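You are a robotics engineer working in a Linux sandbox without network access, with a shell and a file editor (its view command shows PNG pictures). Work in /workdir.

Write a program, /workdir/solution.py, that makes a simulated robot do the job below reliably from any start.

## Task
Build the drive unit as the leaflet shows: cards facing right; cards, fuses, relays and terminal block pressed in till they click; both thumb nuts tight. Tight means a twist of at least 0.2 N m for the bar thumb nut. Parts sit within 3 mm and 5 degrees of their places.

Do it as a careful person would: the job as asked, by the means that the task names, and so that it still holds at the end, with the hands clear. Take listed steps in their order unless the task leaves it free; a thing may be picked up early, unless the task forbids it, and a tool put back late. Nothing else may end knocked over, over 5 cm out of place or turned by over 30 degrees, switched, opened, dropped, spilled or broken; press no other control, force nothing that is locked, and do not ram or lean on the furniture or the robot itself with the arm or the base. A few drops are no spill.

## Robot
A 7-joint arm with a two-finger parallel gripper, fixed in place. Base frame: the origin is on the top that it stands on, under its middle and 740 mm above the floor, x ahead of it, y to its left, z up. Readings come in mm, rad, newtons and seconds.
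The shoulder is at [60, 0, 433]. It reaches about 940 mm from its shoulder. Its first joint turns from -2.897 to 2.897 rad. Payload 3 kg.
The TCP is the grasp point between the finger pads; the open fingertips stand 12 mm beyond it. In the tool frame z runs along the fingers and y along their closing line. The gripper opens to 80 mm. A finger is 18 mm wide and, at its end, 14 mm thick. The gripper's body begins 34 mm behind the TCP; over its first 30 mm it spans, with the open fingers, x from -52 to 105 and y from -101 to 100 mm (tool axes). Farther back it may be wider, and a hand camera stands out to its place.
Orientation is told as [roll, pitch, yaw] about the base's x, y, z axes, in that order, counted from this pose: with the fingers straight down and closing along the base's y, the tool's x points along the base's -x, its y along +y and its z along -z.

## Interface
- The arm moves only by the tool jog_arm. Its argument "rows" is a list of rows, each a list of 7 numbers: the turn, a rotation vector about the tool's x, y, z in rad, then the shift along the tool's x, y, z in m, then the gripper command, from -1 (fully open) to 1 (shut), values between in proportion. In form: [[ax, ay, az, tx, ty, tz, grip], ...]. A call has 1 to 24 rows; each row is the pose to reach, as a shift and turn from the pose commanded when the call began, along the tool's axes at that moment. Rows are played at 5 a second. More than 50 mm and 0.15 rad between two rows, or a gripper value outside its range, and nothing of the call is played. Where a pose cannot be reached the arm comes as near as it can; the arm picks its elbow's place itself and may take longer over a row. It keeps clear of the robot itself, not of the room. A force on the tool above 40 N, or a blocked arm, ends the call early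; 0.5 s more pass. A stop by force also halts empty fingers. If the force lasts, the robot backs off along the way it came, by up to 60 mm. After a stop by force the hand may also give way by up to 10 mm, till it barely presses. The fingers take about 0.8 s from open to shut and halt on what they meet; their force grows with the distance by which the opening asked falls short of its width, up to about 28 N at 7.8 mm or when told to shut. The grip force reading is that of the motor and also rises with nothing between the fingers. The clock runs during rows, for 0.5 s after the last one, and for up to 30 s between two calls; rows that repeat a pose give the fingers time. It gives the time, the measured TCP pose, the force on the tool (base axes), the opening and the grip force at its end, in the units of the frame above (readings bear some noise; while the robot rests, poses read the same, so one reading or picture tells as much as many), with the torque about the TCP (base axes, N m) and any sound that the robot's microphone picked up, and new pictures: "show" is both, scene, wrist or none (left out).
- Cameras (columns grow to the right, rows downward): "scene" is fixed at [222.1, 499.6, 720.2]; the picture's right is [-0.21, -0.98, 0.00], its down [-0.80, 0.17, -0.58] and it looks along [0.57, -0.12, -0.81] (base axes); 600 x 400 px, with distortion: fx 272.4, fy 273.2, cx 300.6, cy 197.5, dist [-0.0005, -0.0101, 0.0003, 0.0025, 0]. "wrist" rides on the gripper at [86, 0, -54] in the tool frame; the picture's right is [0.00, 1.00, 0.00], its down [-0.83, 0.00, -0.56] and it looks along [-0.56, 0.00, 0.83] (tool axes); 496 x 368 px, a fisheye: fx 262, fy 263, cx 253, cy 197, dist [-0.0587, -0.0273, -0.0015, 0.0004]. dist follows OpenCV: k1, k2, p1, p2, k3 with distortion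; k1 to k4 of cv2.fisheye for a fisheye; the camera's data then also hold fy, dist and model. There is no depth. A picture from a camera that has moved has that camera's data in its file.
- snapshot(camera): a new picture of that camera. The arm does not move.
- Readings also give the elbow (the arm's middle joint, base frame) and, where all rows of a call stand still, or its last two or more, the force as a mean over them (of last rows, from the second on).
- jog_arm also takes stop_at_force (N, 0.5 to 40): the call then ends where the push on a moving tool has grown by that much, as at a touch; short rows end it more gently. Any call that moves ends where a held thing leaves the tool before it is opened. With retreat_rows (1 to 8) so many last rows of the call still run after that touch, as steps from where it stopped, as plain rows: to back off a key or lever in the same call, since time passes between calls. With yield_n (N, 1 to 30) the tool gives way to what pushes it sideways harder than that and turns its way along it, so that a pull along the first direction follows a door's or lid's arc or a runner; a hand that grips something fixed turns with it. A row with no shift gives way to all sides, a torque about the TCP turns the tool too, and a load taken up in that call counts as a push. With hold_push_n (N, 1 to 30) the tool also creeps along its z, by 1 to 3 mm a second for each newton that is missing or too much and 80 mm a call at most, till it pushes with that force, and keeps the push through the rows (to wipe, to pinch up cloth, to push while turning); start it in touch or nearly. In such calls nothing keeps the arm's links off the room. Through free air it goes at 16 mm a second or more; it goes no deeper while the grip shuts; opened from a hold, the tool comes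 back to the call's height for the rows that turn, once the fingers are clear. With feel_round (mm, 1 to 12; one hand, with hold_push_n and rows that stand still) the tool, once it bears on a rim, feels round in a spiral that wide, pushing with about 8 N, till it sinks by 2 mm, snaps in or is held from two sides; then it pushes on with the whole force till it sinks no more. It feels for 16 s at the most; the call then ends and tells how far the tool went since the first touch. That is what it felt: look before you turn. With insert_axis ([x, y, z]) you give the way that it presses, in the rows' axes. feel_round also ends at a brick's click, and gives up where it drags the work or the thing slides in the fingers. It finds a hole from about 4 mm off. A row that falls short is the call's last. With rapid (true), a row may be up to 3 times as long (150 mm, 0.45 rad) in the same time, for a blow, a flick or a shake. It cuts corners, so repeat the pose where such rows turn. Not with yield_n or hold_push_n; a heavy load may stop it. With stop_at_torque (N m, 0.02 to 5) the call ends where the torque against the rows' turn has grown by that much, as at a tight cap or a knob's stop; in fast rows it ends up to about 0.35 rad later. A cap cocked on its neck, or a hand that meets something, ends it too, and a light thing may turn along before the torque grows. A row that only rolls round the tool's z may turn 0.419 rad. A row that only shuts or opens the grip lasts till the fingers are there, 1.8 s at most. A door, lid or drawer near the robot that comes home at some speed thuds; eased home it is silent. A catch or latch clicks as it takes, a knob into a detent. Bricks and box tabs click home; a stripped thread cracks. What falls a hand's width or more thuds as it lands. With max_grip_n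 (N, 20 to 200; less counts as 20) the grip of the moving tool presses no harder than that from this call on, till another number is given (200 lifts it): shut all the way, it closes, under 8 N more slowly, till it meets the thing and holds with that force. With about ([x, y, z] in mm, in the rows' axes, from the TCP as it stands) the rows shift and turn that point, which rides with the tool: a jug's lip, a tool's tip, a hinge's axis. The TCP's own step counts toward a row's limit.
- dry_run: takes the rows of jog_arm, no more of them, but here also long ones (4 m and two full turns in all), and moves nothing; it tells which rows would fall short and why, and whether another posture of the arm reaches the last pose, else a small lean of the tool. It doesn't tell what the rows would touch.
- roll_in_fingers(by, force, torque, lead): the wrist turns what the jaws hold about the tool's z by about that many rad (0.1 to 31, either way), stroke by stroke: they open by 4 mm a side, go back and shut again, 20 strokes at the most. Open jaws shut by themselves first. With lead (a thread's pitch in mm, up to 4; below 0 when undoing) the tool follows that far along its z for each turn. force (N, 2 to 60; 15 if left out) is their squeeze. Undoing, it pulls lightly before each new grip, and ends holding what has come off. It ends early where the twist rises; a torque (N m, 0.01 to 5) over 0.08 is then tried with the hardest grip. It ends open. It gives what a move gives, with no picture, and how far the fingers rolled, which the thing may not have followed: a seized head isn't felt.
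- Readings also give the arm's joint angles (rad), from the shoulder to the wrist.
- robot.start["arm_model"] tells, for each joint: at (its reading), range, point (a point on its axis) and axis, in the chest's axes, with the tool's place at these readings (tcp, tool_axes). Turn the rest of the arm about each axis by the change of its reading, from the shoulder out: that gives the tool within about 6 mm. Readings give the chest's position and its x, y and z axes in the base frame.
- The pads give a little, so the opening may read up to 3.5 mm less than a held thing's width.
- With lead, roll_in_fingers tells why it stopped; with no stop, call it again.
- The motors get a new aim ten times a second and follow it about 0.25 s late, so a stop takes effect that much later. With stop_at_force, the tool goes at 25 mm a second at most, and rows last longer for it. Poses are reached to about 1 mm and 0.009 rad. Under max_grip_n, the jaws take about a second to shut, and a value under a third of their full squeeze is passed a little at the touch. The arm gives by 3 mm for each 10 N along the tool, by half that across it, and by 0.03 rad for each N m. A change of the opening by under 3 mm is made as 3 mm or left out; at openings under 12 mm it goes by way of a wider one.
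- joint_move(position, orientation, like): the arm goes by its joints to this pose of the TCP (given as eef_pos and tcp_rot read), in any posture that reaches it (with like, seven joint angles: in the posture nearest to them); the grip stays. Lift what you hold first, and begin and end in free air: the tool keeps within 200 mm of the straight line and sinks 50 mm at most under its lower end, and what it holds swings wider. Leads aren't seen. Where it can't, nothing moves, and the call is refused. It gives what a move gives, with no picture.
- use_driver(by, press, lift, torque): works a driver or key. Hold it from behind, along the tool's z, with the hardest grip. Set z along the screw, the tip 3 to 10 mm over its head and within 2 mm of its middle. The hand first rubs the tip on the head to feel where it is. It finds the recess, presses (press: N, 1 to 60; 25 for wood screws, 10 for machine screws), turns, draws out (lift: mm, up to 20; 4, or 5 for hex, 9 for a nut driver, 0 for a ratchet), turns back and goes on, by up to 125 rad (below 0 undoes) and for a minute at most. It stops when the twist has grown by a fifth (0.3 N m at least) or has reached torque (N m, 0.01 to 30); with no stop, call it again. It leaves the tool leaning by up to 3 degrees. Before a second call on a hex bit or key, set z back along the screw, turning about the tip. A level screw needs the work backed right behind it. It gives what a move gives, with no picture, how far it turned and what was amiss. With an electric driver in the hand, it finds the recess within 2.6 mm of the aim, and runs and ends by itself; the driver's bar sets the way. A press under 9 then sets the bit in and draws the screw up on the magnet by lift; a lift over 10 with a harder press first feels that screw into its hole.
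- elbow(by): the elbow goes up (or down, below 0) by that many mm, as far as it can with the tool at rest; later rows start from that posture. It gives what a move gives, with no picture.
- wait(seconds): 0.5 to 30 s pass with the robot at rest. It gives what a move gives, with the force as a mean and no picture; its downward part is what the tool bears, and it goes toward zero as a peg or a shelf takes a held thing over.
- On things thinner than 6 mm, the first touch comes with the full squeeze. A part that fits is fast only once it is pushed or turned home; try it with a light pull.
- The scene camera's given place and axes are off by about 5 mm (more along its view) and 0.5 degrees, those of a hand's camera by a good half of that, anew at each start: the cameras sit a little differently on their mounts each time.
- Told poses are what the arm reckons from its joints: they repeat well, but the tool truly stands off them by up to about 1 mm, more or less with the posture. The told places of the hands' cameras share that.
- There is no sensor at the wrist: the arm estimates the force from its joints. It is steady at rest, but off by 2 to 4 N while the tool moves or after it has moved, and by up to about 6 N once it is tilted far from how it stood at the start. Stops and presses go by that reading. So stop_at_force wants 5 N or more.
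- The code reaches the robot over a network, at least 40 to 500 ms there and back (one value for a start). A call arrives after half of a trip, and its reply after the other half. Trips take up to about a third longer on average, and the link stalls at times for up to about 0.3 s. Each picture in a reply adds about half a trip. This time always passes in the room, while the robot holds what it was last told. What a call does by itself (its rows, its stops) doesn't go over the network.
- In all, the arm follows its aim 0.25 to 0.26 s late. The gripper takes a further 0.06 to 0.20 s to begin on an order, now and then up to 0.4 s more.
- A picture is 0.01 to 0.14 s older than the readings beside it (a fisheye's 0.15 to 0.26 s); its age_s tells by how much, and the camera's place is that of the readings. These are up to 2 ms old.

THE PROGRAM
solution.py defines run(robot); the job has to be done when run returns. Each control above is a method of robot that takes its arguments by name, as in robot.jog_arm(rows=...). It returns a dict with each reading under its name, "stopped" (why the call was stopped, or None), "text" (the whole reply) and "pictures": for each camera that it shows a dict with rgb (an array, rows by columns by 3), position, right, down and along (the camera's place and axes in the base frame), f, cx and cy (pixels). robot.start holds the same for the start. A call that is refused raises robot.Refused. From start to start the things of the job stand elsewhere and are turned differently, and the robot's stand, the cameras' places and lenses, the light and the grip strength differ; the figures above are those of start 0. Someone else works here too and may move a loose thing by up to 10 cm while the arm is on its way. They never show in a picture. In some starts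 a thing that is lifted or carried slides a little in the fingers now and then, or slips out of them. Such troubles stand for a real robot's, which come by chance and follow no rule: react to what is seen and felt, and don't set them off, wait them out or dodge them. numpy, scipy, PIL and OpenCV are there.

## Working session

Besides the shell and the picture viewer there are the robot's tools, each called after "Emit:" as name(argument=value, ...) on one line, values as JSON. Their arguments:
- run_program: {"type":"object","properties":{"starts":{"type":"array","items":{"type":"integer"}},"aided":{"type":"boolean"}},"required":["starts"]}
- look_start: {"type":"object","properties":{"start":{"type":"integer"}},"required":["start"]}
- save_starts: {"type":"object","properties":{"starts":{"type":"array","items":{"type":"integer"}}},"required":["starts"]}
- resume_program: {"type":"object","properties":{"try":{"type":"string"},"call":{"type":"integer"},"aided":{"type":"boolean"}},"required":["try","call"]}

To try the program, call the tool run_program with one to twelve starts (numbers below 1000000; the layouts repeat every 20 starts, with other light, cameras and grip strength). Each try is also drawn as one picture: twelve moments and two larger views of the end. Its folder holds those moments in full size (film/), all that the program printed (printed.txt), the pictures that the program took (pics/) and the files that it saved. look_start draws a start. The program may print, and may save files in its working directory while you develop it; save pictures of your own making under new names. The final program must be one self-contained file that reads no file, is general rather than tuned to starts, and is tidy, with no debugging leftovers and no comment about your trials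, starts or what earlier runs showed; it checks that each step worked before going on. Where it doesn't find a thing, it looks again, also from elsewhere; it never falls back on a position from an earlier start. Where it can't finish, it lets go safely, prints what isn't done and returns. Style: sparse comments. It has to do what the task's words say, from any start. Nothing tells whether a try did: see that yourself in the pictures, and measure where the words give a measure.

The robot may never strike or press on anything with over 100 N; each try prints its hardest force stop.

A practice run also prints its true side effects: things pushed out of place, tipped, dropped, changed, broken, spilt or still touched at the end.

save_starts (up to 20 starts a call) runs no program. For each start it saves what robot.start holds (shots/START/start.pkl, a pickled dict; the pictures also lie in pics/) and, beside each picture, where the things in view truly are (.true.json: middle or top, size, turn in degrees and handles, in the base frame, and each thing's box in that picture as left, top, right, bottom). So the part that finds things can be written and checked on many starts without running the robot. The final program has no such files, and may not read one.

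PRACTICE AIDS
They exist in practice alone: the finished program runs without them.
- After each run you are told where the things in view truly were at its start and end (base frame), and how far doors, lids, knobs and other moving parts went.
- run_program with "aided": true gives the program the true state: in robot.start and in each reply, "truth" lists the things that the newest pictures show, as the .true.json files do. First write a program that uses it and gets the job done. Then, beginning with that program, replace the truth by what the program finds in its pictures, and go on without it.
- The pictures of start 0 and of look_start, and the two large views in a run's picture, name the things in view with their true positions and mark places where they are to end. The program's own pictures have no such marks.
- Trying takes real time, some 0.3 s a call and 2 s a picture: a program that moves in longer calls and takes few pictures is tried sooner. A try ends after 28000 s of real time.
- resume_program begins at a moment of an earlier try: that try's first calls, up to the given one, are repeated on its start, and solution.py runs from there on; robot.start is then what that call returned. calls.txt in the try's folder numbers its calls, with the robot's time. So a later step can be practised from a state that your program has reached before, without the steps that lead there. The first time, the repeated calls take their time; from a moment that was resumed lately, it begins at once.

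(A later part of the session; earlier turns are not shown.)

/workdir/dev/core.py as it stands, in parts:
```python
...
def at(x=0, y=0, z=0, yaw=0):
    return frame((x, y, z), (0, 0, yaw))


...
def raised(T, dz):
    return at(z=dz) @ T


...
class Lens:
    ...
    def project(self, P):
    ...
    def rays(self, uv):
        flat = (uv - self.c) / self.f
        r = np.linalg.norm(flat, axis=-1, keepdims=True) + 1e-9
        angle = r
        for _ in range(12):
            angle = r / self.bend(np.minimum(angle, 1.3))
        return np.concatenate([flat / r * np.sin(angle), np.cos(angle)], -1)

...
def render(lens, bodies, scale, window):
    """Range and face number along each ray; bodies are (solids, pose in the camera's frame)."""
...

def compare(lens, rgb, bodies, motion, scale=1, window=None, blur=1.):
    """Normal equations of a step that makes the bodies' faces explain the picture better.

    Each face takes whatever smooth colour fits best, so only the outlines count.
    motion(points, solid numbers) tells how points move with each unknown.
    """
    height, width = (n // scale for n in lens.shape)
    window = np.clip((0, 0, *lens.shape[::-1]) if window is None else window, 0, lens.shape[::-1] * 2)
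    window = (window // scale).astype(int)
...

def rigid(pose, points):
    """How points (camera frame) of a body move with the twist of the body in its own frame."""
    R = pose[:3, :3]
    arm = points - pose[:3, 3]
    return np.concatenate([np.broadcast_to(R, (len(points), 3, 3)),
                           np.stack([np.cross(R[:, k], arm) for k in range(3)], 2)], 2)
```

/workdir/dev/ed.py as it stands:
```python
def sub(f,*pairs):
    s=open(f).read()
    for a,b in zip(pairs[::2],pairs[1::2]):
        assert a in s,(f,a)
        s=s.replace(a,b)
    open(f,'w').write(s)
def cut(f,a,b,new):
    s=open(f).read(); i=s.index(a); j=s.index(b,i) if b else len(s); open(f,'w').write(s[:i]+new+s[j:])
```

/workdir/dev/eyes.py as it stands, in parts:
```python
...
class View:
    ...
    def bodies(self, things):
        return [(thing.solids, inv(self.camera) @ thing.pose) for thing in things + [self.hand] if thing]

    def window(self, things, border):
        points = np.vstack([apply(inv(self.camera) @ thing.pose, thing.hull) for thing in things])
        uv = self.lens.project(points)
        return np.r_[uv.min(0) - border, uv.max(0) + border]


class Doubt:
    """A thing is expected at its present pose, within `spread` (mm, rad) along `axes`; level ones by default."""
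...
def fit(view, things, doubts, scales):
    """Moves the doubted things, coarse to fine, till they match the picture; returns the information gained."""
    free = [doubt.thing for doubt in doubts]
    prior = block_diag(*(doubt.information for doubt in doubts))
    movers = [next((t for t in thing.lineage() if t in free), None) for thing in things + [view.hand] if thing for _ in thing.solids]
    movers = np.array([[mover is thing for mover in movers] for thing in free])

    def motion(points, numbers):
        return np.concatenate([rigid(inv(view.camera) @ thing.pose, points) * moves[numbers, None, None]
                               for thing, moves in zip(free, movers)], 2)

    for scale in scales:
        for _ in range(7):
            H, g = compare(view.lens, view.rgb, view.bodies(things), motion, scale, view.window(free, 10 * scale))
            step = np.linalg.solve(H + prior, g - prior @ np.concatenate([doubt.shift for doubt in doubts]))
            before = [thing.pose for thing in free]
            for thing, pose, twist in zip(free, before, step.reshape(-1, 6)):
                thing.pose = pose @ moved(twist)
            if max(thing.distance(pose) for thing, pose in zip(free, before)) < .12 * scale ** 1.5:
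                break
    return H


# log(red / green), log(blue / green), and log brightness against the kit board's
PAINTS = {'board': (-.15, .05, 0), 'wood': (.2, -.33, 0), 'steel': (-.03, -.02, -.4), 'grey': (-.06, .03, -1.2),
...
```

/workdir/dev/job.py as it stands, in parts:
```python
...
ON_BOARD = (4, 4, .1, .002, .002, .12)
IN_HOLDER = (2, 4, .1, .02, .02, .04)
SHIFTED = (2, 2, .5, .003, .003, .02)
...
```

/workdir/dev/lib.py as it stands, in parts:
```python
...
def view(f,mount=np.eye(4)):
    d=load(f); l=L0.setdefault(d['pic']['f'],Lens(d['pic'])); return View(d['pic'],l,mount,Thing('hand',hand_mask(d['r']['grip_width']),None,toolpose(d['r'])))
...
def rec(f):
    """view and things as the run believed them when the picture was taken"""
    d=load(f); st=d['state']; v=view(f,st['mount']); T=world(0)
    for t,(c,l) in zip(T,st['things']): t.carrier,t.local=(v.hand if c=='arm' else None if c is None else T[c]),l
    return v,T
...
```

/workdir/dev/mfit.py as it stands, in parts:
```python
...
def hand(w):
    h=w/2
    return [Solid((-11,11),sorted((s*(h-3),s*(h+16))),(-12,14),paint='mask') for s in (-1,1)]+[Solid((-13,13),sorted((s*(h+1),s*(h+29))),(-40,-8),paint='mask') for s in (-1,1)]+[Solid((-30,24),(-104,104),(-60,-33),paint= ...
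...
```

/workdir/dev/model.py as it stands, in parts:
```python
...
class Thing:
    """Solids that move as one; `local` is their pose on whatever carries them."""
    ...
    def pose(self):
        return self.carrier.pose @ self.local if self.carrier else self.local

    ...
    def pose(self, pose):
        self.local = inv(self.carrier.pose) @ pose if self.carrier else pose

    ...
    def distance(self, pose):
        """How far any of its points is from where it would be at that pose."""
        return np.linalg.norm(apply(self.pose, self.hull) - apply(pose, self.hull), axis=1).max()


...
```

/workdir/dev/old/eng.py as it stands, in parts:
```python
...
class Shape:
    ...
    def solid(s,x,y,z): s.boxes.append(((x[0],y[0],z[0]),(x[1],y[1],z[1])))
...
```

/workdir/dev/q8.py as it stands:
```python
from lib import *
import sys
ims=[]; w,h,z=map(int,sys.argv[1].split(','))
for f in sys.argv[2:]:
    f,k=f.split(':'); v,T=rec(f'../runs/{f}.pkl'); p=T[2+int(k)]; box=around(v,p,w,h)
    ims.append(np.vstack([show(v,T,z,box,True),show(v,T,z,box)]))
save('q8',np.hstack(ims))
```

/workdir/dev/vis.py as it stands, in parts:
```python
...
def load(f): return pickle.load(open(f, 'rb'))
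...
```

View /workdir/pics/q8.png

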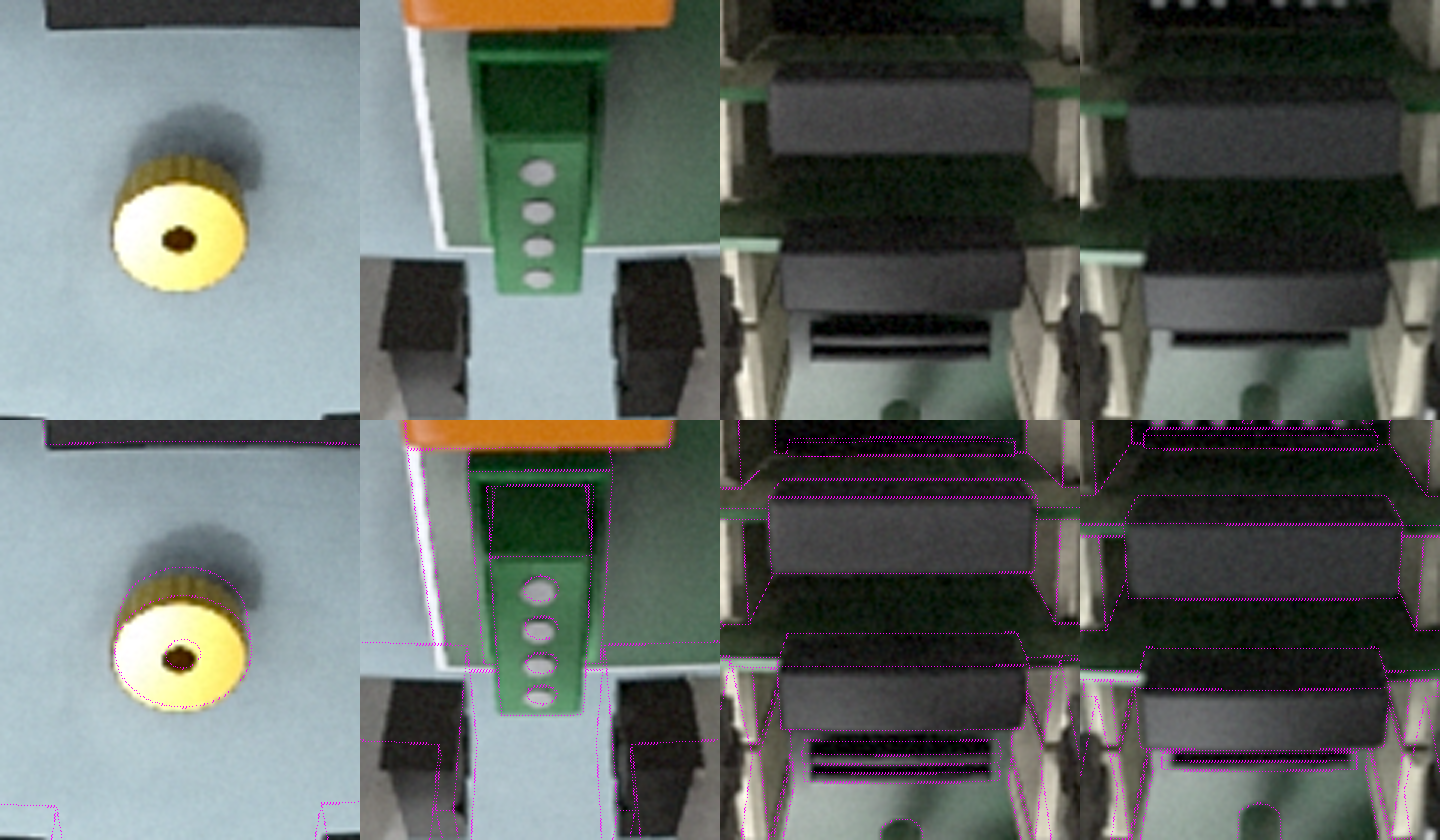

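```bash
cd /workdir/dev; export OMP_NUM_THREADS=1 OPENBLAS_NUM_THREADS=1; cp core.py old/core_v3.py; cp job.py old/job_v3.py; cat > e.py <<'E'
from ed import *
cut('core.py','def compare(lens','def rigid(','''class Match:
    """A window of a picture, explained by the faces of bodies.

    Each face takes whatever smooth colour fits best, so only the outlines count.
    """

    def __init__(self, lens, rgb, bodies, scale, window):
        self.lens, self.scale = lens, scale
        height, width = (n // scale for n in lens.shape)
        left, top = np.clip(window[:2] // scale, 0, (width - 4, height - 4)).astype(int)
        right, bottom = np.clip(window[2:] // scale, (left + 4, top + 4), (width, height)).astype(int)
        image = cv2.GaussianBlur(rgb.astype(np.float32), (0, 0), .55 * scale)
        image = cv2.resize(image[:height * scale, :width * scale], (width, height), interpolation=cv2.INTER_AREA)
        self.image = image[top:bottom, left:right]
        self.depth, self.label, self.rays = render(lens, bodies, scale, np.array([left, top, right, bottom]))
        paints = [None] + [solid.paint for solids, _ in bodies for solid in solids]
        masked = np.array([paint == 'mask' for paint in paints])[self.label // 8] | (self.rays[2] < np.cos(1.02))
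        self.masked = cv2.dilate(np.uint8(masked), np.ones((9, 9), np.uint8)) > 0

    def edges(self):
        """Rows of column, row, direction, the faces on both sides, the solid in front, and the point on it."""
        depth, label, found = self.depth, self.label, []
        for axis in (0, 1):
            v, u = np.nonzero(np.diff(label, axis=1 - axis))
            first, second = (v, u), (v + axis, u + 1 - axis)
            gap = depth[first] - depth[second]
            front = np.where(abs(gap) < 1.5 * self.scale, label[first] > label[second], gap < 0)
            v, u = np.where(front, first, second)
            found.append(np.c_[(first[1] + second[1]) / 4 - .25, (first[0] + second[0]) / 4 - .25,
                               np.full(len(v), axis), label[first], label[second], label[v, u] // 8 - 1,
                               (self.rays[:, v, u] * depth[v, u]).T][~self.masked[v, u]])
        return np.vstack(found)

    def basis(self, face, u, v):
        """Keys and weights of a face's colour: a constant plus a coarse bilinear field."""
        u, v = np.maximum(u, 0) / 14, np.maximum(v, 0) / 14
        keys, weights = [face * 4096 + 4095], [np.ones(len(face))]
        for i, j in ((0, 0), (0, 1), (1, 0), (1, 1)):
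            keys.append(face * 4096 + (u.astype(int) + i) * 64 + v.astype(int) + j)
            weights.append(abs(1 - i - u % 1) * abs(1 - j - v % 1))
        return np.array(keys), np.array(weights)

    def design(self, v, u):
        """The keys of the face colours that show in these pixels, and their shares in each pixel."""
        taps = np.arange(-4, 6)
        bell = np.exp(-(taps - .5) ** 2 / 8)
        bell = np.outer(bell, bell).ravel() / bell.sum() ** 2
        label = np.pad(self.label, 5, 'edge')
        seen = label.ravel()[((2 * v + 5) * label.shape[1] + 2 * u + 5)[:, None] + (taps[:, None] * label.shape[1] + taps).ravel()]
        cover = sparse.csr_matrix((np.tile(bell, len(v)), seen.ravel(), np.arange(len(v) + 1) * len(bell)))
        cover = (cover @ sparse.identity(cover.shape[1], format='csr')).tocoo()
        keys, weights = self.basis(cover.col.astype(int), u[cover.row], v[cover.row])
        keys, column = np.unique(keys, return_inverse=True)
        return keys, sparse.csr_matrix(((weights * cover.data).ravel(), (np.tile(cover.row, 5), column.ravel())))

    @staticmethod
    def painter(keys, A, trust):
        """The least-squares map from pixel values to face colours."""
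        At = A.T.multiply(trust).tocsr()
        ridge = sparse.diags(np.where(keys % 4096 == 4095, .01, .3))
        solver = splu((At @ A + ridge).tocsc(), 'MMD_AT_PLUS_A', 0, options={'SymmetricMode': True})
        return lambda values: solver.solve(At @ values)

    def misfit(self, v, u):
        """What stays unexplained in these pixels, on a scale that lifts the shadows."""
        keys, A = self.design(v, u)
        colours = np.sqrt(self.image[v, u].astype(float) + 10)
        colours -= colours.mean(0)
        return ((colours - A @ self.painter(keys, A, np.ones(len(v)))(colours)) ** 2).mean(1)

    def equations(self, motion):
        """Normal equations of a step that betters the match.

        motion(points, solid numbers) tells how points move with each unknown.
        """
        edges = self.edges()
        flow = motion(edges[:, 6:], edges[:, 5].astype(int))
        live = flow.any((1, 2))
        edges, flow = edges[live], flow[live]
        if len(edges) < 12:
            return np.zeros((flow.shape[2],) * 2), np.zeros(flow.shape[2])
        points, along = edges[:, 6:], edges[:, 2].astype(int)
        slope = np.stack([self.lens.project(points + e * .01) - self.lens.project(points) for e in np.eye(3)], 2)
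        flow = np.einsum('ni,nik->nk', slope[np.arange(len(edges)), along] / .01 / self.scale, flow)

        shape = self.image.shape[:2]
        eu, ev = np.rint(edges[:, :2]).astype(int).T
        near = np.zeros(shape, np.uint8)
        near[ev, eu] = 1
        near = cv2.dilate(near, cv2.getStructuringElement(cv2.MORPH_ELLIPSE, (7, 7))) & ~self.masked[::2, ::2]
        v, u = np.nonzero(near)
        keys, A = self.design(v, u)
        colours = self.image[v, u].astype(float)
        colours -= colours.mean(0)
        trust = np.ones(len(v))
        for _ in range(2):
            painter = self.painter(keys, A, trust)
            paint = painter(colours)
            misfit = colours - A @ paint
            local = np.zeros(shape, np.float32)
            local[v, u] = (misfit ** 2).mean(1)
            local = cv2.blur(local, (5, 5))[v, u] / cv2.blur(np.float32(near), (5, 5))[v, u]
            usual = np.median(local) + 4
            used, trust = trust, 2 * usual / (usual + local)

        def colour_of(side):
            wanted, weights = self.basis(side.astype(int), edges[:, 0], edges[:, 1])
            found = np.minimum(np.searchsorted(keys, wanted), len(keys) - 1)
            return np.einsum('kn,knc->nc', weights * (keys[found] == wanted), paint[found])

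        contrast = np.clip(colour_of(edges[:, 3]) - colour_of(edges[:, 4]), -255, 255)
        row = np.full(shape, -1)
        row[v, u] = np.arange(len(v))
        du, dv = (a.ravel() for a in np.mgrid[-2:3, -2:3])
        pu, pv = eu[:, None] + du, ev[:, None] + dv
        rows = np.pad(row, 3, constant_values=-1)[pv + 3, pu + 3]
        weight = np.exp(-((pu - edges[:, :1]) ** 2 + (pv - edges[:, 1:2]) ** 2) / 2) / (4 * np.pi) * (rows >= 0)
        spread = sparse.csc_matrix((weight.ravel(), np.maximum(rows, 0).ravel(), np.arange(len(edges) + 1) * 25),
                                   (len(v), len(edges)))
        H, g = 0, 0
        for channel in range(3):
            J = spread @ (flow * contrast[:, channel, None])
            J -= A @ painter(J)
            H = H + J.T @ (J * used[:, None])
            g = g + J.T @ (misfit[:, channel] * used)
        return H / usual / 60, g / usual / 60


''')
sub('eyes.py',"compare(view.lens, view.rgb, view.bodies(things), motion, scale, view.window(free, 10 * scale))","view.match(things, scale, view.window(free, 10 * scale)).equations(motion)",
"    def window(self, things","    def match(self, things, scale, window):\n        return Match(self.lens, self.rgb, self.bodies(things), scale, window)\n\n    def window(self, things",
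"# log(red / green)",'''def support(view, others, thing, poses=None):
    """For each pose: the share of what the other things leave unexplained that the thing explains."""
    trials = [Thing(thing.name, thing.solids, None, pose) for pose in poses or [thing.pose]]
    window = view.window(trials, 12)
    scale = 1 if np.prod(window[2:] - window[:2]) < 70 ** 2 else 2
    matches = [view.match(others + extra, scale, window) for extra in [[]] + [[trial] for trial in trials]]
    shown = np.uint8(sum(match.depth < matches[0].depth for match in matches) > 0)[::2, ::2]
    region = cv2.dilate(shown, np.ones((7, 7), np.uint8)) & ~matches[0].masked[::2, ::2]
    if region.sum() < 100:
        return np.zeros(len(trials))
    without, *left = (np.sqrt(match.misfit(*np.nonzero(region)) + .005).mean() for match in matches)
    return 1 - np.array(left) / without


# log(red / green)''')
E
python e.py; cat > q9.py <<'E'
from lib import *
import glob,sys,re
rng=np.random.default_rng(0)
def parts_of(run):
    out={}; k=None
    for l in open(f'../runs/{run}/printed.txt'):
        m=re.match(r'=== part (\d+)',l)
        if m: k=int(m[1])
        m=re.match(r'(\d+) \d+s look',l)
        if m: out[int(m[1])]=k
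    return out
if __name__=='__main__':
  for run in sys.argv[1:]:
    for n,k in parts_of(run).items():
        if k is None or k in (1,9,10,11): continue
        f=f'../runs/{run}/v{n:04d}.pkl'; who=load(f)['who']; v,T=rec(f); p=T[2+k]; O=[t for t in T if t is not p]
        if p.carrier is v.hand: continue
        sp=(1,1,1.5,.02,.02,.02) if 'insert' in who else IN_HOLDER if p.kind.rest=='holder' else ON_BOARD
        l0=p.local; fit(v,T,[Doubt(p,sp)],(4,2,1)); good=p.local; t=time.time(); s=support(v,O,p)[0]; t=time.time()-t; bad=[]
        for d in (6,10,15,25,45):
            a=rng.uniform(0,6.28); p.local=at(d*np.cos(a),d*np.sin(a),0)@good if 'insert' not in who else good@at(z=d*.7)
            fit(v,T,[Doubt(p,sp)],(4,2,1)); e=p.distance(p.carrier.pose@good)
            bad.append(f'{e:4.1f}:{support(v,O,p)[0]:5.2f}' if e>2 else '    ok    ')
        print(run[-3:],n,p.name[:6],who[-2][:6],f'{s:.2f} ({t:.2f}s)',*bad)
E
python q9.py 016_start2
```

```text
rt2 15 fuse pick 0.26 (0.02s)  7.1:-0.68 18.4: 0.02 17.5: 0.13 26.9:-0.04 48.8: 0.09
rt2 17 fuse pick 0.32 (0.02s)  6.1: 0.29  9.1:-0.07 10.4:-0.05 23.6:-0.04 45.0: 0.00
rt2 38 fuse insert 0.25 (0.02s)  2.0: 0.16  7.6: 0.26  8.7: 0.21 18.0:-0.13 31.1:-0.40
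rt2 70 relay pick 0.78 (0.02s)     ok         ok     11.9: 0.28 27.5: 0.49 50.3:-1.03
rt2 72 relay pick 0.73 (0.02s)     ok         ok      8.9: 0.31 25.9: 0.24 44.4:-0.56
rt2 93 relay insert 0.54 (0.02s)     ok      4.4: 0.33  6.3: 0.31 15.2: 0.20 27.5: 0.06
rt2 98 relay pick 0.78 (0.02s)     ok         ok         ok     17.6: 0.49 42.4: 0.02
rt2 100 relay pick 0.74 (0.02s)     ok         ok      4.3: 0.49 26.7: 0.28 36.8: 0.50
rt2 121 relay insert 0.59 (0.02s)     ok      4.7: 0.36  5.0: 0.32 14.9: 0.15 27.3:-0.01
rt2 126 termin pick 0.74 (0.02s)  5.0: 0.42  3.4: 0.57 15.9: 0.41 18.7: 0.44 47.7: 0.08
rt2 128 termin pick 0.71 (0.02s)  4.8: 0.30 10.1: 0.43 14.6: 0.53 27.3: 0.20 45.6: 0.12
rt2 152 termin insert 0.58 (0.02s)  2.4: 0.56  5.7: 0.42  6.0: 0.43 16.6: 0.11 33.7: 0.03
rt2 157 capaci pick 0.80 (0.02s)     ok         ok      7.7: 0.33 24.1: 0.25 47.4:-0.25
rt2 159 capaci pick 0.79 (0.02s)     ok         ok      9.3: 0.21 27.4: 0.14 48.8: 0.10
rt2 182 capaci insert 0.46 (0.02s)     ok      2.3: 0.46  4.0: 0.05 16.7:-0.39 27.2:-0.57
rt2 188 fan pick 0.70 (0.02s)     ok         ok     14.6: 0.28 32.2: 0.14 47.3: 0.17
rt2 190 fan pick 0.56 (0.02s)     ok         ok         ok      5.0: 0.34 36.9: 0.15
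rt2 214 fan insert 0.48 (0.03s)     ok         ok     13.2: 0.40 13.9: 0.37 33.0: 0.10
rt2 219 proces pick 0.68 (0.02s)     ok     11.4: 0.48 15.6: 0.40 20.8: 0.34 53.3:-0.02
rt2 221 proces pick 0.69 (0.02s)     ok     19.5: 0.42 13.3: 0.50 23.4: 0.22 44.9: 0.31
rt2 256 proces insert 0.39 (0.03s)     ok      2.6: 0.37  6.7: 0.34 17.0: 0.26 31.4:-0.65
rt2 261 axis c pick 0.60 (0.02s)     ok     10.3: 0.02 14.9: 0.30 27.3: 0.14 46.1: 0.10
rt2 263 axis c pick 0.67 (0.02s)     ok     11.4: 0.49  8.4: 0.46 30.3: 0.22 42.8: 0.42
rt2 295 axis c insert 0.29 (0.03s)     ok      7.8: 0.28 11.2: 0.28 18.6:-0.51 31.2:-0.37
rt2 424 axis c pick 0.71 (0.02s)     ok     12.9: 0.27 13.6: 0.43 22.7: 0.01 50.6: 0.19
rt2 426 axis c pick 0.74 (0.03s)     ok     11.4: 0.56  8.9: 0.41 25.4: 0.22 45.2: 0.18
rt2 454 axis c insert 0.53 (0.03s)     ok         ok         ok     11.3: 0.03 29.3:-0.37
rt2 459 clamp  pick 0.65 (0.03s)     ok     14.5: 0.27 13.9: 0.27 20.3: 0.54 45.1: 0.11
rt2 461 clamp  pick 0.69 (0.04s)     ok     15.2: 0.11 15.2: 0.11 24.9: 0.52 41.5: 0.38
rt2 487 clamp  insert 0.67 (0.05s)     ok         ok         ok     14.8: 0.30 25.4: 0.09
rt2 493 thumb  pick 0.73 (0.02s)     ok         ok      2.5: 0.47 24.8: 0.09 51.7:-0.10
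rt2 495 thumb  pick 0.75 (0.02s)  4.9: 0.34     ok      9.2: 0.24 24.8: 0.18 49.1: 0.22
rt2 527 thumb  pick 0.73 (0.02s)     ok         ok         ok     27.9: 0.17 45.4:-0.02
rt2 529 thumb  pick 0.73 (0.02s)     ok         ok     11.4: 0.29 26.1: 0.41 43.9: 0.08
rt2 551 thumb  insert 0.68 (0.02s)     ok      4.9: 0.27  9.2: 0.33 13.8: 0.25 30.3: 0.18
rt2 557 thumb  pick 0.72 (0.02s)     ok      3.2: 0.47 16.4: 0.13 24.8: 0.09 44.9:-0.04
rt2 559 thumb  pick 0.77 (0.02s)  6.3: 0.25  7.2: 0.41  6.4: 0.38 24.5: 0.39 43.3:-0.02
rt2 616 thumb  pick 0.65 (0.02s)     ok         ok     13.1: 0.12 25.1: 0.18 39.1: 0.15
rt2 618 thumb  pick 0.60 (0.02s)     ok         ok     15.6: 0.17 24.7: 0.21 44.4: 0.26
rt2 638 thumb  pick 0.75 (0.02s)     ok      6.4: 0.37 15.1: 0.05 24.6: 0.17 43.7: 0.08
rt2 640 thumb  hunt 0.75 (0.02s)     ok         ok     14.1: 0.17 27.5: 0.02 42.4: 0.07
```

```bash
cd /workdir/dev; export OMP_NUM_THREADS=1 OPENBLAS_NUM_THREADS=1; cat > q10.py <<'E'
from q9 import *
for run in sys.argv[1:]:
    seen=set()
    for n,k in parts_of(run).items():
        if k is None: continue
        f=f'../runs/{run}/v{n:04d}.pkl'; v,T=rec(f); p=T[2+k]; O=[t for t in T if t is not p]
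        if p.carrier is not v.hand or k in seen: continue
        seen.add(k); t=time.time()
        fit(v,T,[Doubt(T[1],SHIFTED),Doubt(p,(.3,1.2,.1,.01,.04 if p.kind.rest=='holder' else .008,.01),v.hand.pose)],(2,))
        s=support(v,O,p,[raised(p.pose,-d) for d in np.arange(-4.5,13,1.5)])
        print(run[-3:],n,p.name[:6].ljust(6),(s*100).round().astype(int),np.arange(-4.5,13,1.5)[s.argmax()],round(time.time()-t,1))
E
python q10.py 016_start5 016_start0; sed -n '/=== part 9 /,/=== part 10/p' ../runs/016_start2/printed.txt | grep -E "grasp|fit|lower" | cut -c1-130 | tail -26
```

```text
rt5 23 fuse   [ 7 18 34 40 26 15 15 18 21 24 20 15] 0.0 0.3
rt5 50 fuse   [ -4 -12 -10   5  -9 -16  -7 -12 -17 -16 -18 -14] 0.0 0.4
rt5 79 relay  [31 38 51 52 38 21 10  5  3  3  5  7] 0.0 0.3
rt5 109 relay  [26 33 42 50 47 46 50 56 50 32 27 29] 6.0 0.3
rt5 139 termin [25 27 37 46 28 20 19 13  9 14 19 18] 0.0 0.3
rt5 173 capaci [43 46 55 59 46 33 30 31 32 32 32 29] 0.0 0.3
rt5 206 fan    [26 28 31 38 32 24 21 21 22 23 23 23] 0.0 0.3
rt5 239 proces [-13   2  22  37  36  28  22  19  17  14  11  12] 0.0 0.3
rt5 274 axis c [ 1 17 29 36 35 30 26 21 17 15 13 11] 0.0 0.3
rt5 310 axis c [25 33 45 48 41 36 33 31 30 31 30 27] 0.0 0.5
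rt5 346 axis c [35 37 44 46 37 32 31 28 27 26 24 21] 0.0 0.4
rt5 379 axis c [14 21 37 48 35 25 23 21 17 16 17 17] 0.0 0.4
rt5 415 axis c [28 38 49 55 46 38 36 34 32 29 28 28] 0.0 0.4
rt5 454 clamp  [23 39 49 51 46 40 37 34 32 31 29 28] 0.0 0.6
rt5 487 thumb  [27 38 53 70 56 40 33 30 32 35 37 42] 0.0 0.3
rt0 23 fuse   [ 9 22 39 45 31 23 21 21 22 24 21 17] 0.0 0.3
rt0 54 fuse   [  2  -3   0  15   2  -1  -2   2 -10 -11  -6  -5] 0.0 0.3
rt0 82 relay  [30 35 53 54 44 28 16  8  2 -2 -1  1] 0.0 0.3
rt0 111 relay  [40 45 58 61 47 31 20 15 11  9  9 11] 0.0 0.3
rt0 141 termin [26 26 36 46 30 23 25 20 14 18 21 23] 0.0 0.3
rt0 169 capaci [45 45 53 59 44 32 30 30 29 29 27 26] 0.0 0.3
rt0 199 fan    [26 28 31 39 32 24 21 21 23 23 23 24] 0.0 0.3
rt0 229 proces [-14   5  27  37  31  23  18  16  12   9   7   7] 0.0 0.4
rt0 264 axis c [15 19 25 25 21 15 10  8  8  9 10 10] -1.5 0.3
rt0 307 axis c [23 31 45 48 41 36 32 31 28 30 28 26] 0.0 0.4
rt0 343 axis c [24 34 43 49 42 30 23 19 18 19 18 20] 0.0 0.5
rt0 380 axis c [ 8 16 29 43 33 24 22 17 16 15 16 16] 0.0 0.4
rt0 414 axis c [26 32 40 47 46 37 34 33 32 28 23 24] 0.0 0.6
rt0 452 clamp  [19 33 43 45 41 36 32 29 28 26 25 24] 0.0 0.6
rt0 487 thumb  [33 38 49 67 43 28 20 24 26 27 28 32] 0.0 0.3
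297 421s fetch.choose_grasp 1 tcp [  0.4 -19.3 189.9] F [-1.5 -0.1 -0. ] w 50.4 
   grasp (array([-0.,  0., 30.]), array([ 2.7,  0. , 74.3]), 40)
   fit axis card [-0.8  0.5 -0.1  3.7 16.3  6.2] 0.1s
   fit axis card [ 0.2 -0.  -0.1 -5.1 -8.3 -6.8] 0.1s
   fit chassis [ 0.3 -0.2 -0.2 -0.5 -0.2 -0.2] axis card [  0.8   0.2  -3.6   0.3 -32.4   1.3] 0.7s
   fit chassis [-0.2 -0.   0.   0.   0.9 -0.1] axis card [ -0.    0.2  -3.7  -1.2 -25.7   2.3] 0.8s
315 449s insert.lower 1 seat [ 0.3 -0.  44.4  0.8 -1.  -3.8] F [-1.5 -0.2 -0.3] w 39.3 
316 450s insert.lower 1 seat [ 0.2 -0.1 42.3 -0.1 -3.  -5.3] F [-1.6  0.1 -0.3] w 39.3 
317 451s insert.lower 1 seat [ 0.2 -0.1 40.6  0.8 -4.   2.2] F [-1.8  0.1  0.1] w 39.3 
318 452s insert.lower 1 seat [-0.1 -0.1 39.  -0.9  5.   3.2] F [-1.5 -0.1 -0.1] w 39.3 
319 453s insert.lower 1 seat [-0.3 -0.4 31.3 -0.9  5.   2.2] F [-1.6 -0.7 -0.2] w 39.3 
320 454s insert.lower 1 seat [ 0.2  0.1 24.8  0.8 -3.   1.2] F [-1.8 -0.8 -0.1] w 39.3 
321 455s insert.lower 1 seat [-0.1  0.1 19.1 -0.9 -3.  -1.8] F [-3.7 -0.3  4.5] w 39.3 
322 455s insert.lower 1 seat [-0.   0.3 18.3 -0.1 -4.   1.7] F [-10.4   1.6  24.4] w 39.3 
323 456s insert.lower 1 seat [-0.1  0.3 18.2 -0.1 -2.   1.7] F [-11.2   0.8  26.4] w 39.3 
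324 457s insert.lower 1 seat [-0.1  0.4 16.7  0.8  0.   1.2] F [-11.9   1.3  28.3] w 39.3 
325 458s insert.lower 1 seat [-0.5  0.5 10.   0.8  2.   3.2] F [-7.7 -0.2 13.9] w 39.3 
326 459s insert.lower 1 seat [-0.5  0.4  9.   0.8  0.   3.2] F [-7.   0.1 13.9] w 39.3 
327 460s insert.lower 1 seat [-0.5  0.5  7.9 -0.1 -2.   1.7] F [-6.9 -0.  14.2] w 39.3 
328 461s insert.lower 1 seat [-0.5  0.5  7.9  0.8  0.   1.2] F [-11.4   0.1  21.2] w 39.3 
329 462s insert.lower 1 seat [-0.4  0.4  5.7  0.8 -2.   1.2] F [-7.2  0.5 15.4] w 39.3 
330 463s insert.lower 1 seat [-0.7  0.5  4.3 -0.1  0.   2.7] F [-9.   0.7 17. ] w 39.3 
331 464s insert.lower 1 seat [-0.5  0.5  2.  -0.1  2.   2.7] F [-5.4  1.3 15.1] w 39.3 heard: snap
332 465s insert.lower 1 seat [-0.3  0.5  2.  -0.9  0.   2.2] F [-2.   0.4  4.5] w 39.3 
   fit axis card [-0.2  0.1 -0.8  6.9 11.1  5.4] 0.4s
```

```bash
cd /workdir/dev; export OMP_NUM_THREADS=1 OPENBLAS_NUM_THREADS=1; for s in 0 2 5; do sed -n '/=== part 7 /,/=== part 13/p' ../runs/016_start$s/printed.txt | grep -E "===|grasp \(|fit chassis|look" | sed -E 's/fit chassis \[[^]]*\] [a-z]+ card//; s/ [0-9.]+s$//; s/^([0-9]+) [0-9]+s look.*/v\1/; s/=== part ([0-9]+).*/\nP\1/; s/grasp \(array\(//; s/\), array.*//' | tr '\n' ' ' | sed 's/ P/\nP/g; s/  */ /g'; done; echo; python - <<'E'
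from q9 import *
print([n for n,k in parts_of('016_start2').items() if k==9])
E
```

```text
P7 [-0., 0., 30.] v221 v223 v229 [ 0.6 0.6 0.2 2.2 -4.7 5.6] v231 [ 0.7 1.2 0.2 3.5 -5.2 2.9] v251 
P8 [-0., 0., 36.] v256 v258 v264 [ 0.3 -0.8 0. -4.5 -0.8 -4.5] v266 [ 0.2 0.2 0.5 0.8 1.4 -2.6] v288 
P9 [-0., 0., 5.] v293 v295 v307 [-0.2 0.6 0.9 -1.2 1.4 6.4] v309 [ 0.2 1.1 0.5 1. -0.5 4.8] v329 
P10 [-0., 0., 22.] v335 v337 v343 [ 0.2 0.7 0.1 0.8 -8.1 -0.7] v345 [ 0.5 1.2 0.1 2.6 -7.7 -3.8] v364 
P11 [-0., 0., 10.] v372 v374 v380 [ 0.5 0.4 -0.1 -8.2 -13.3 8.2] v382 [ 0.6 0.3 0. -6.9 -12.2 7.9] v401 
P12 [-0., 0., 10.] v406 v408 v414 [ 1.4 0.1 -0.8 -16.1 -34.4 22.5] v416 [ 1.5 0.1 -0.7 -15.2 -36.7 22.4] v438 
P13 
P7 [-0., 0., 36.] v219 v221 v227 [ 0.6 -0.3 -1.7 2.8 -19.8 -1.2] v229 [-0.2 -0.5 -1.6 -1.4 -9.3 -1.8] v235 [-1. -0.5 -1.3 -1.5 4.4 -2.5] v256 
P8 [-0., 0., 36.] v261 v263 v269 [ 0.2 -0.4 0.1 -4.3 0.6 -0.1] v271 [ 0.3 0.4 -0.2 1.7 -4.4 1. ] v295 
P9 [-0., 0., 30.] v300 v302 v310 [ 0.8 0.2 -3.6 0.3 -32.4 1.3] v312 [ -0. 0.2 -3.7 -1.2 -25.7 2.3] v335 
P10 [-0., 0., 22.] v340 v342 v348 [-0.1 -0.3 0.2 1.1 -3. -3.2] v350 [ 0.5 -0.2 0.5 2.2 -8.3 -3. ] v374 
P11 [-0., 0., 5.] v382 v384 v391 [ 0.5 -0.9 -0.1 -2.8 -12.7 2.3] v393 [ 0.2 -0.8 -0.2 -6.9 -8.8 -0.4] v417 
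P12 [-0., 0., 22.] v424 v426 v433 [-0. -0.1 0.2 5.4 -1.5 -5.6] v435 [-0.3 -0. 0. 4.7 0.3 -6.4] v454 
P13 
P7 [-0., 0., 30.] v231 v233 v239 [ 0.3 0.8 -0. 5.6 -6.3 -0.1] v241 [ 0.2 0.9 -0.2 1.5 -5.9 -3.2] v261 
P8 [-0., 0., 30.] v266 v268 v274 [ 0.7 0.7 -0.3 5.4 -11.7 2.6] v276 [ 0.3 1. -0.3 3.6 -7.5 -0.8] v297 
P9 [-0., 0., 5.] v302 v304 v310 [ 0.3 0.9 0.4 -5.2 -9. 8.7] v312 [ 0.2 0.6 0. -6.9 -7.9 3.5] v333 
P10 [-0., 0., 15.] v338 v340 v346 [ 0.6 0.3 0.8 0.9 -12.1 2.6] v348 [ 0.6 0.3 0.5 -4.3 -10.2 -2.2] v366 
P11 [-0., 0., 10.] v371 v373 v379 [ 1.4 0.4 -0.1 -7.5 -26.9 3.7] v381 [ 1.4 0.5 -0.1 -6.8 -26.6 3.4] v402 
P12 [-0., 0., 10.] v407 v409 v415 [ 0.9 0.9 0.4 -5.6 -27.2 5.5] v417 [ 1.1 0.3 -0. -7.6 -27.1 8. ] v441 
P13 
[300, 302, 310, 312, 335]
```

```bash
cd /workdir/dev; export OMP_NUM_THREADS=1 OPENBLAS_NUM_THREADS=1; python q8.py 85,100,2 016_start2/v0302:9 016_start2/v0312:9 016_start0/v0408:12 016_start0/v0416:12 016_start2/v0229:7
```

```text
(no output)
```

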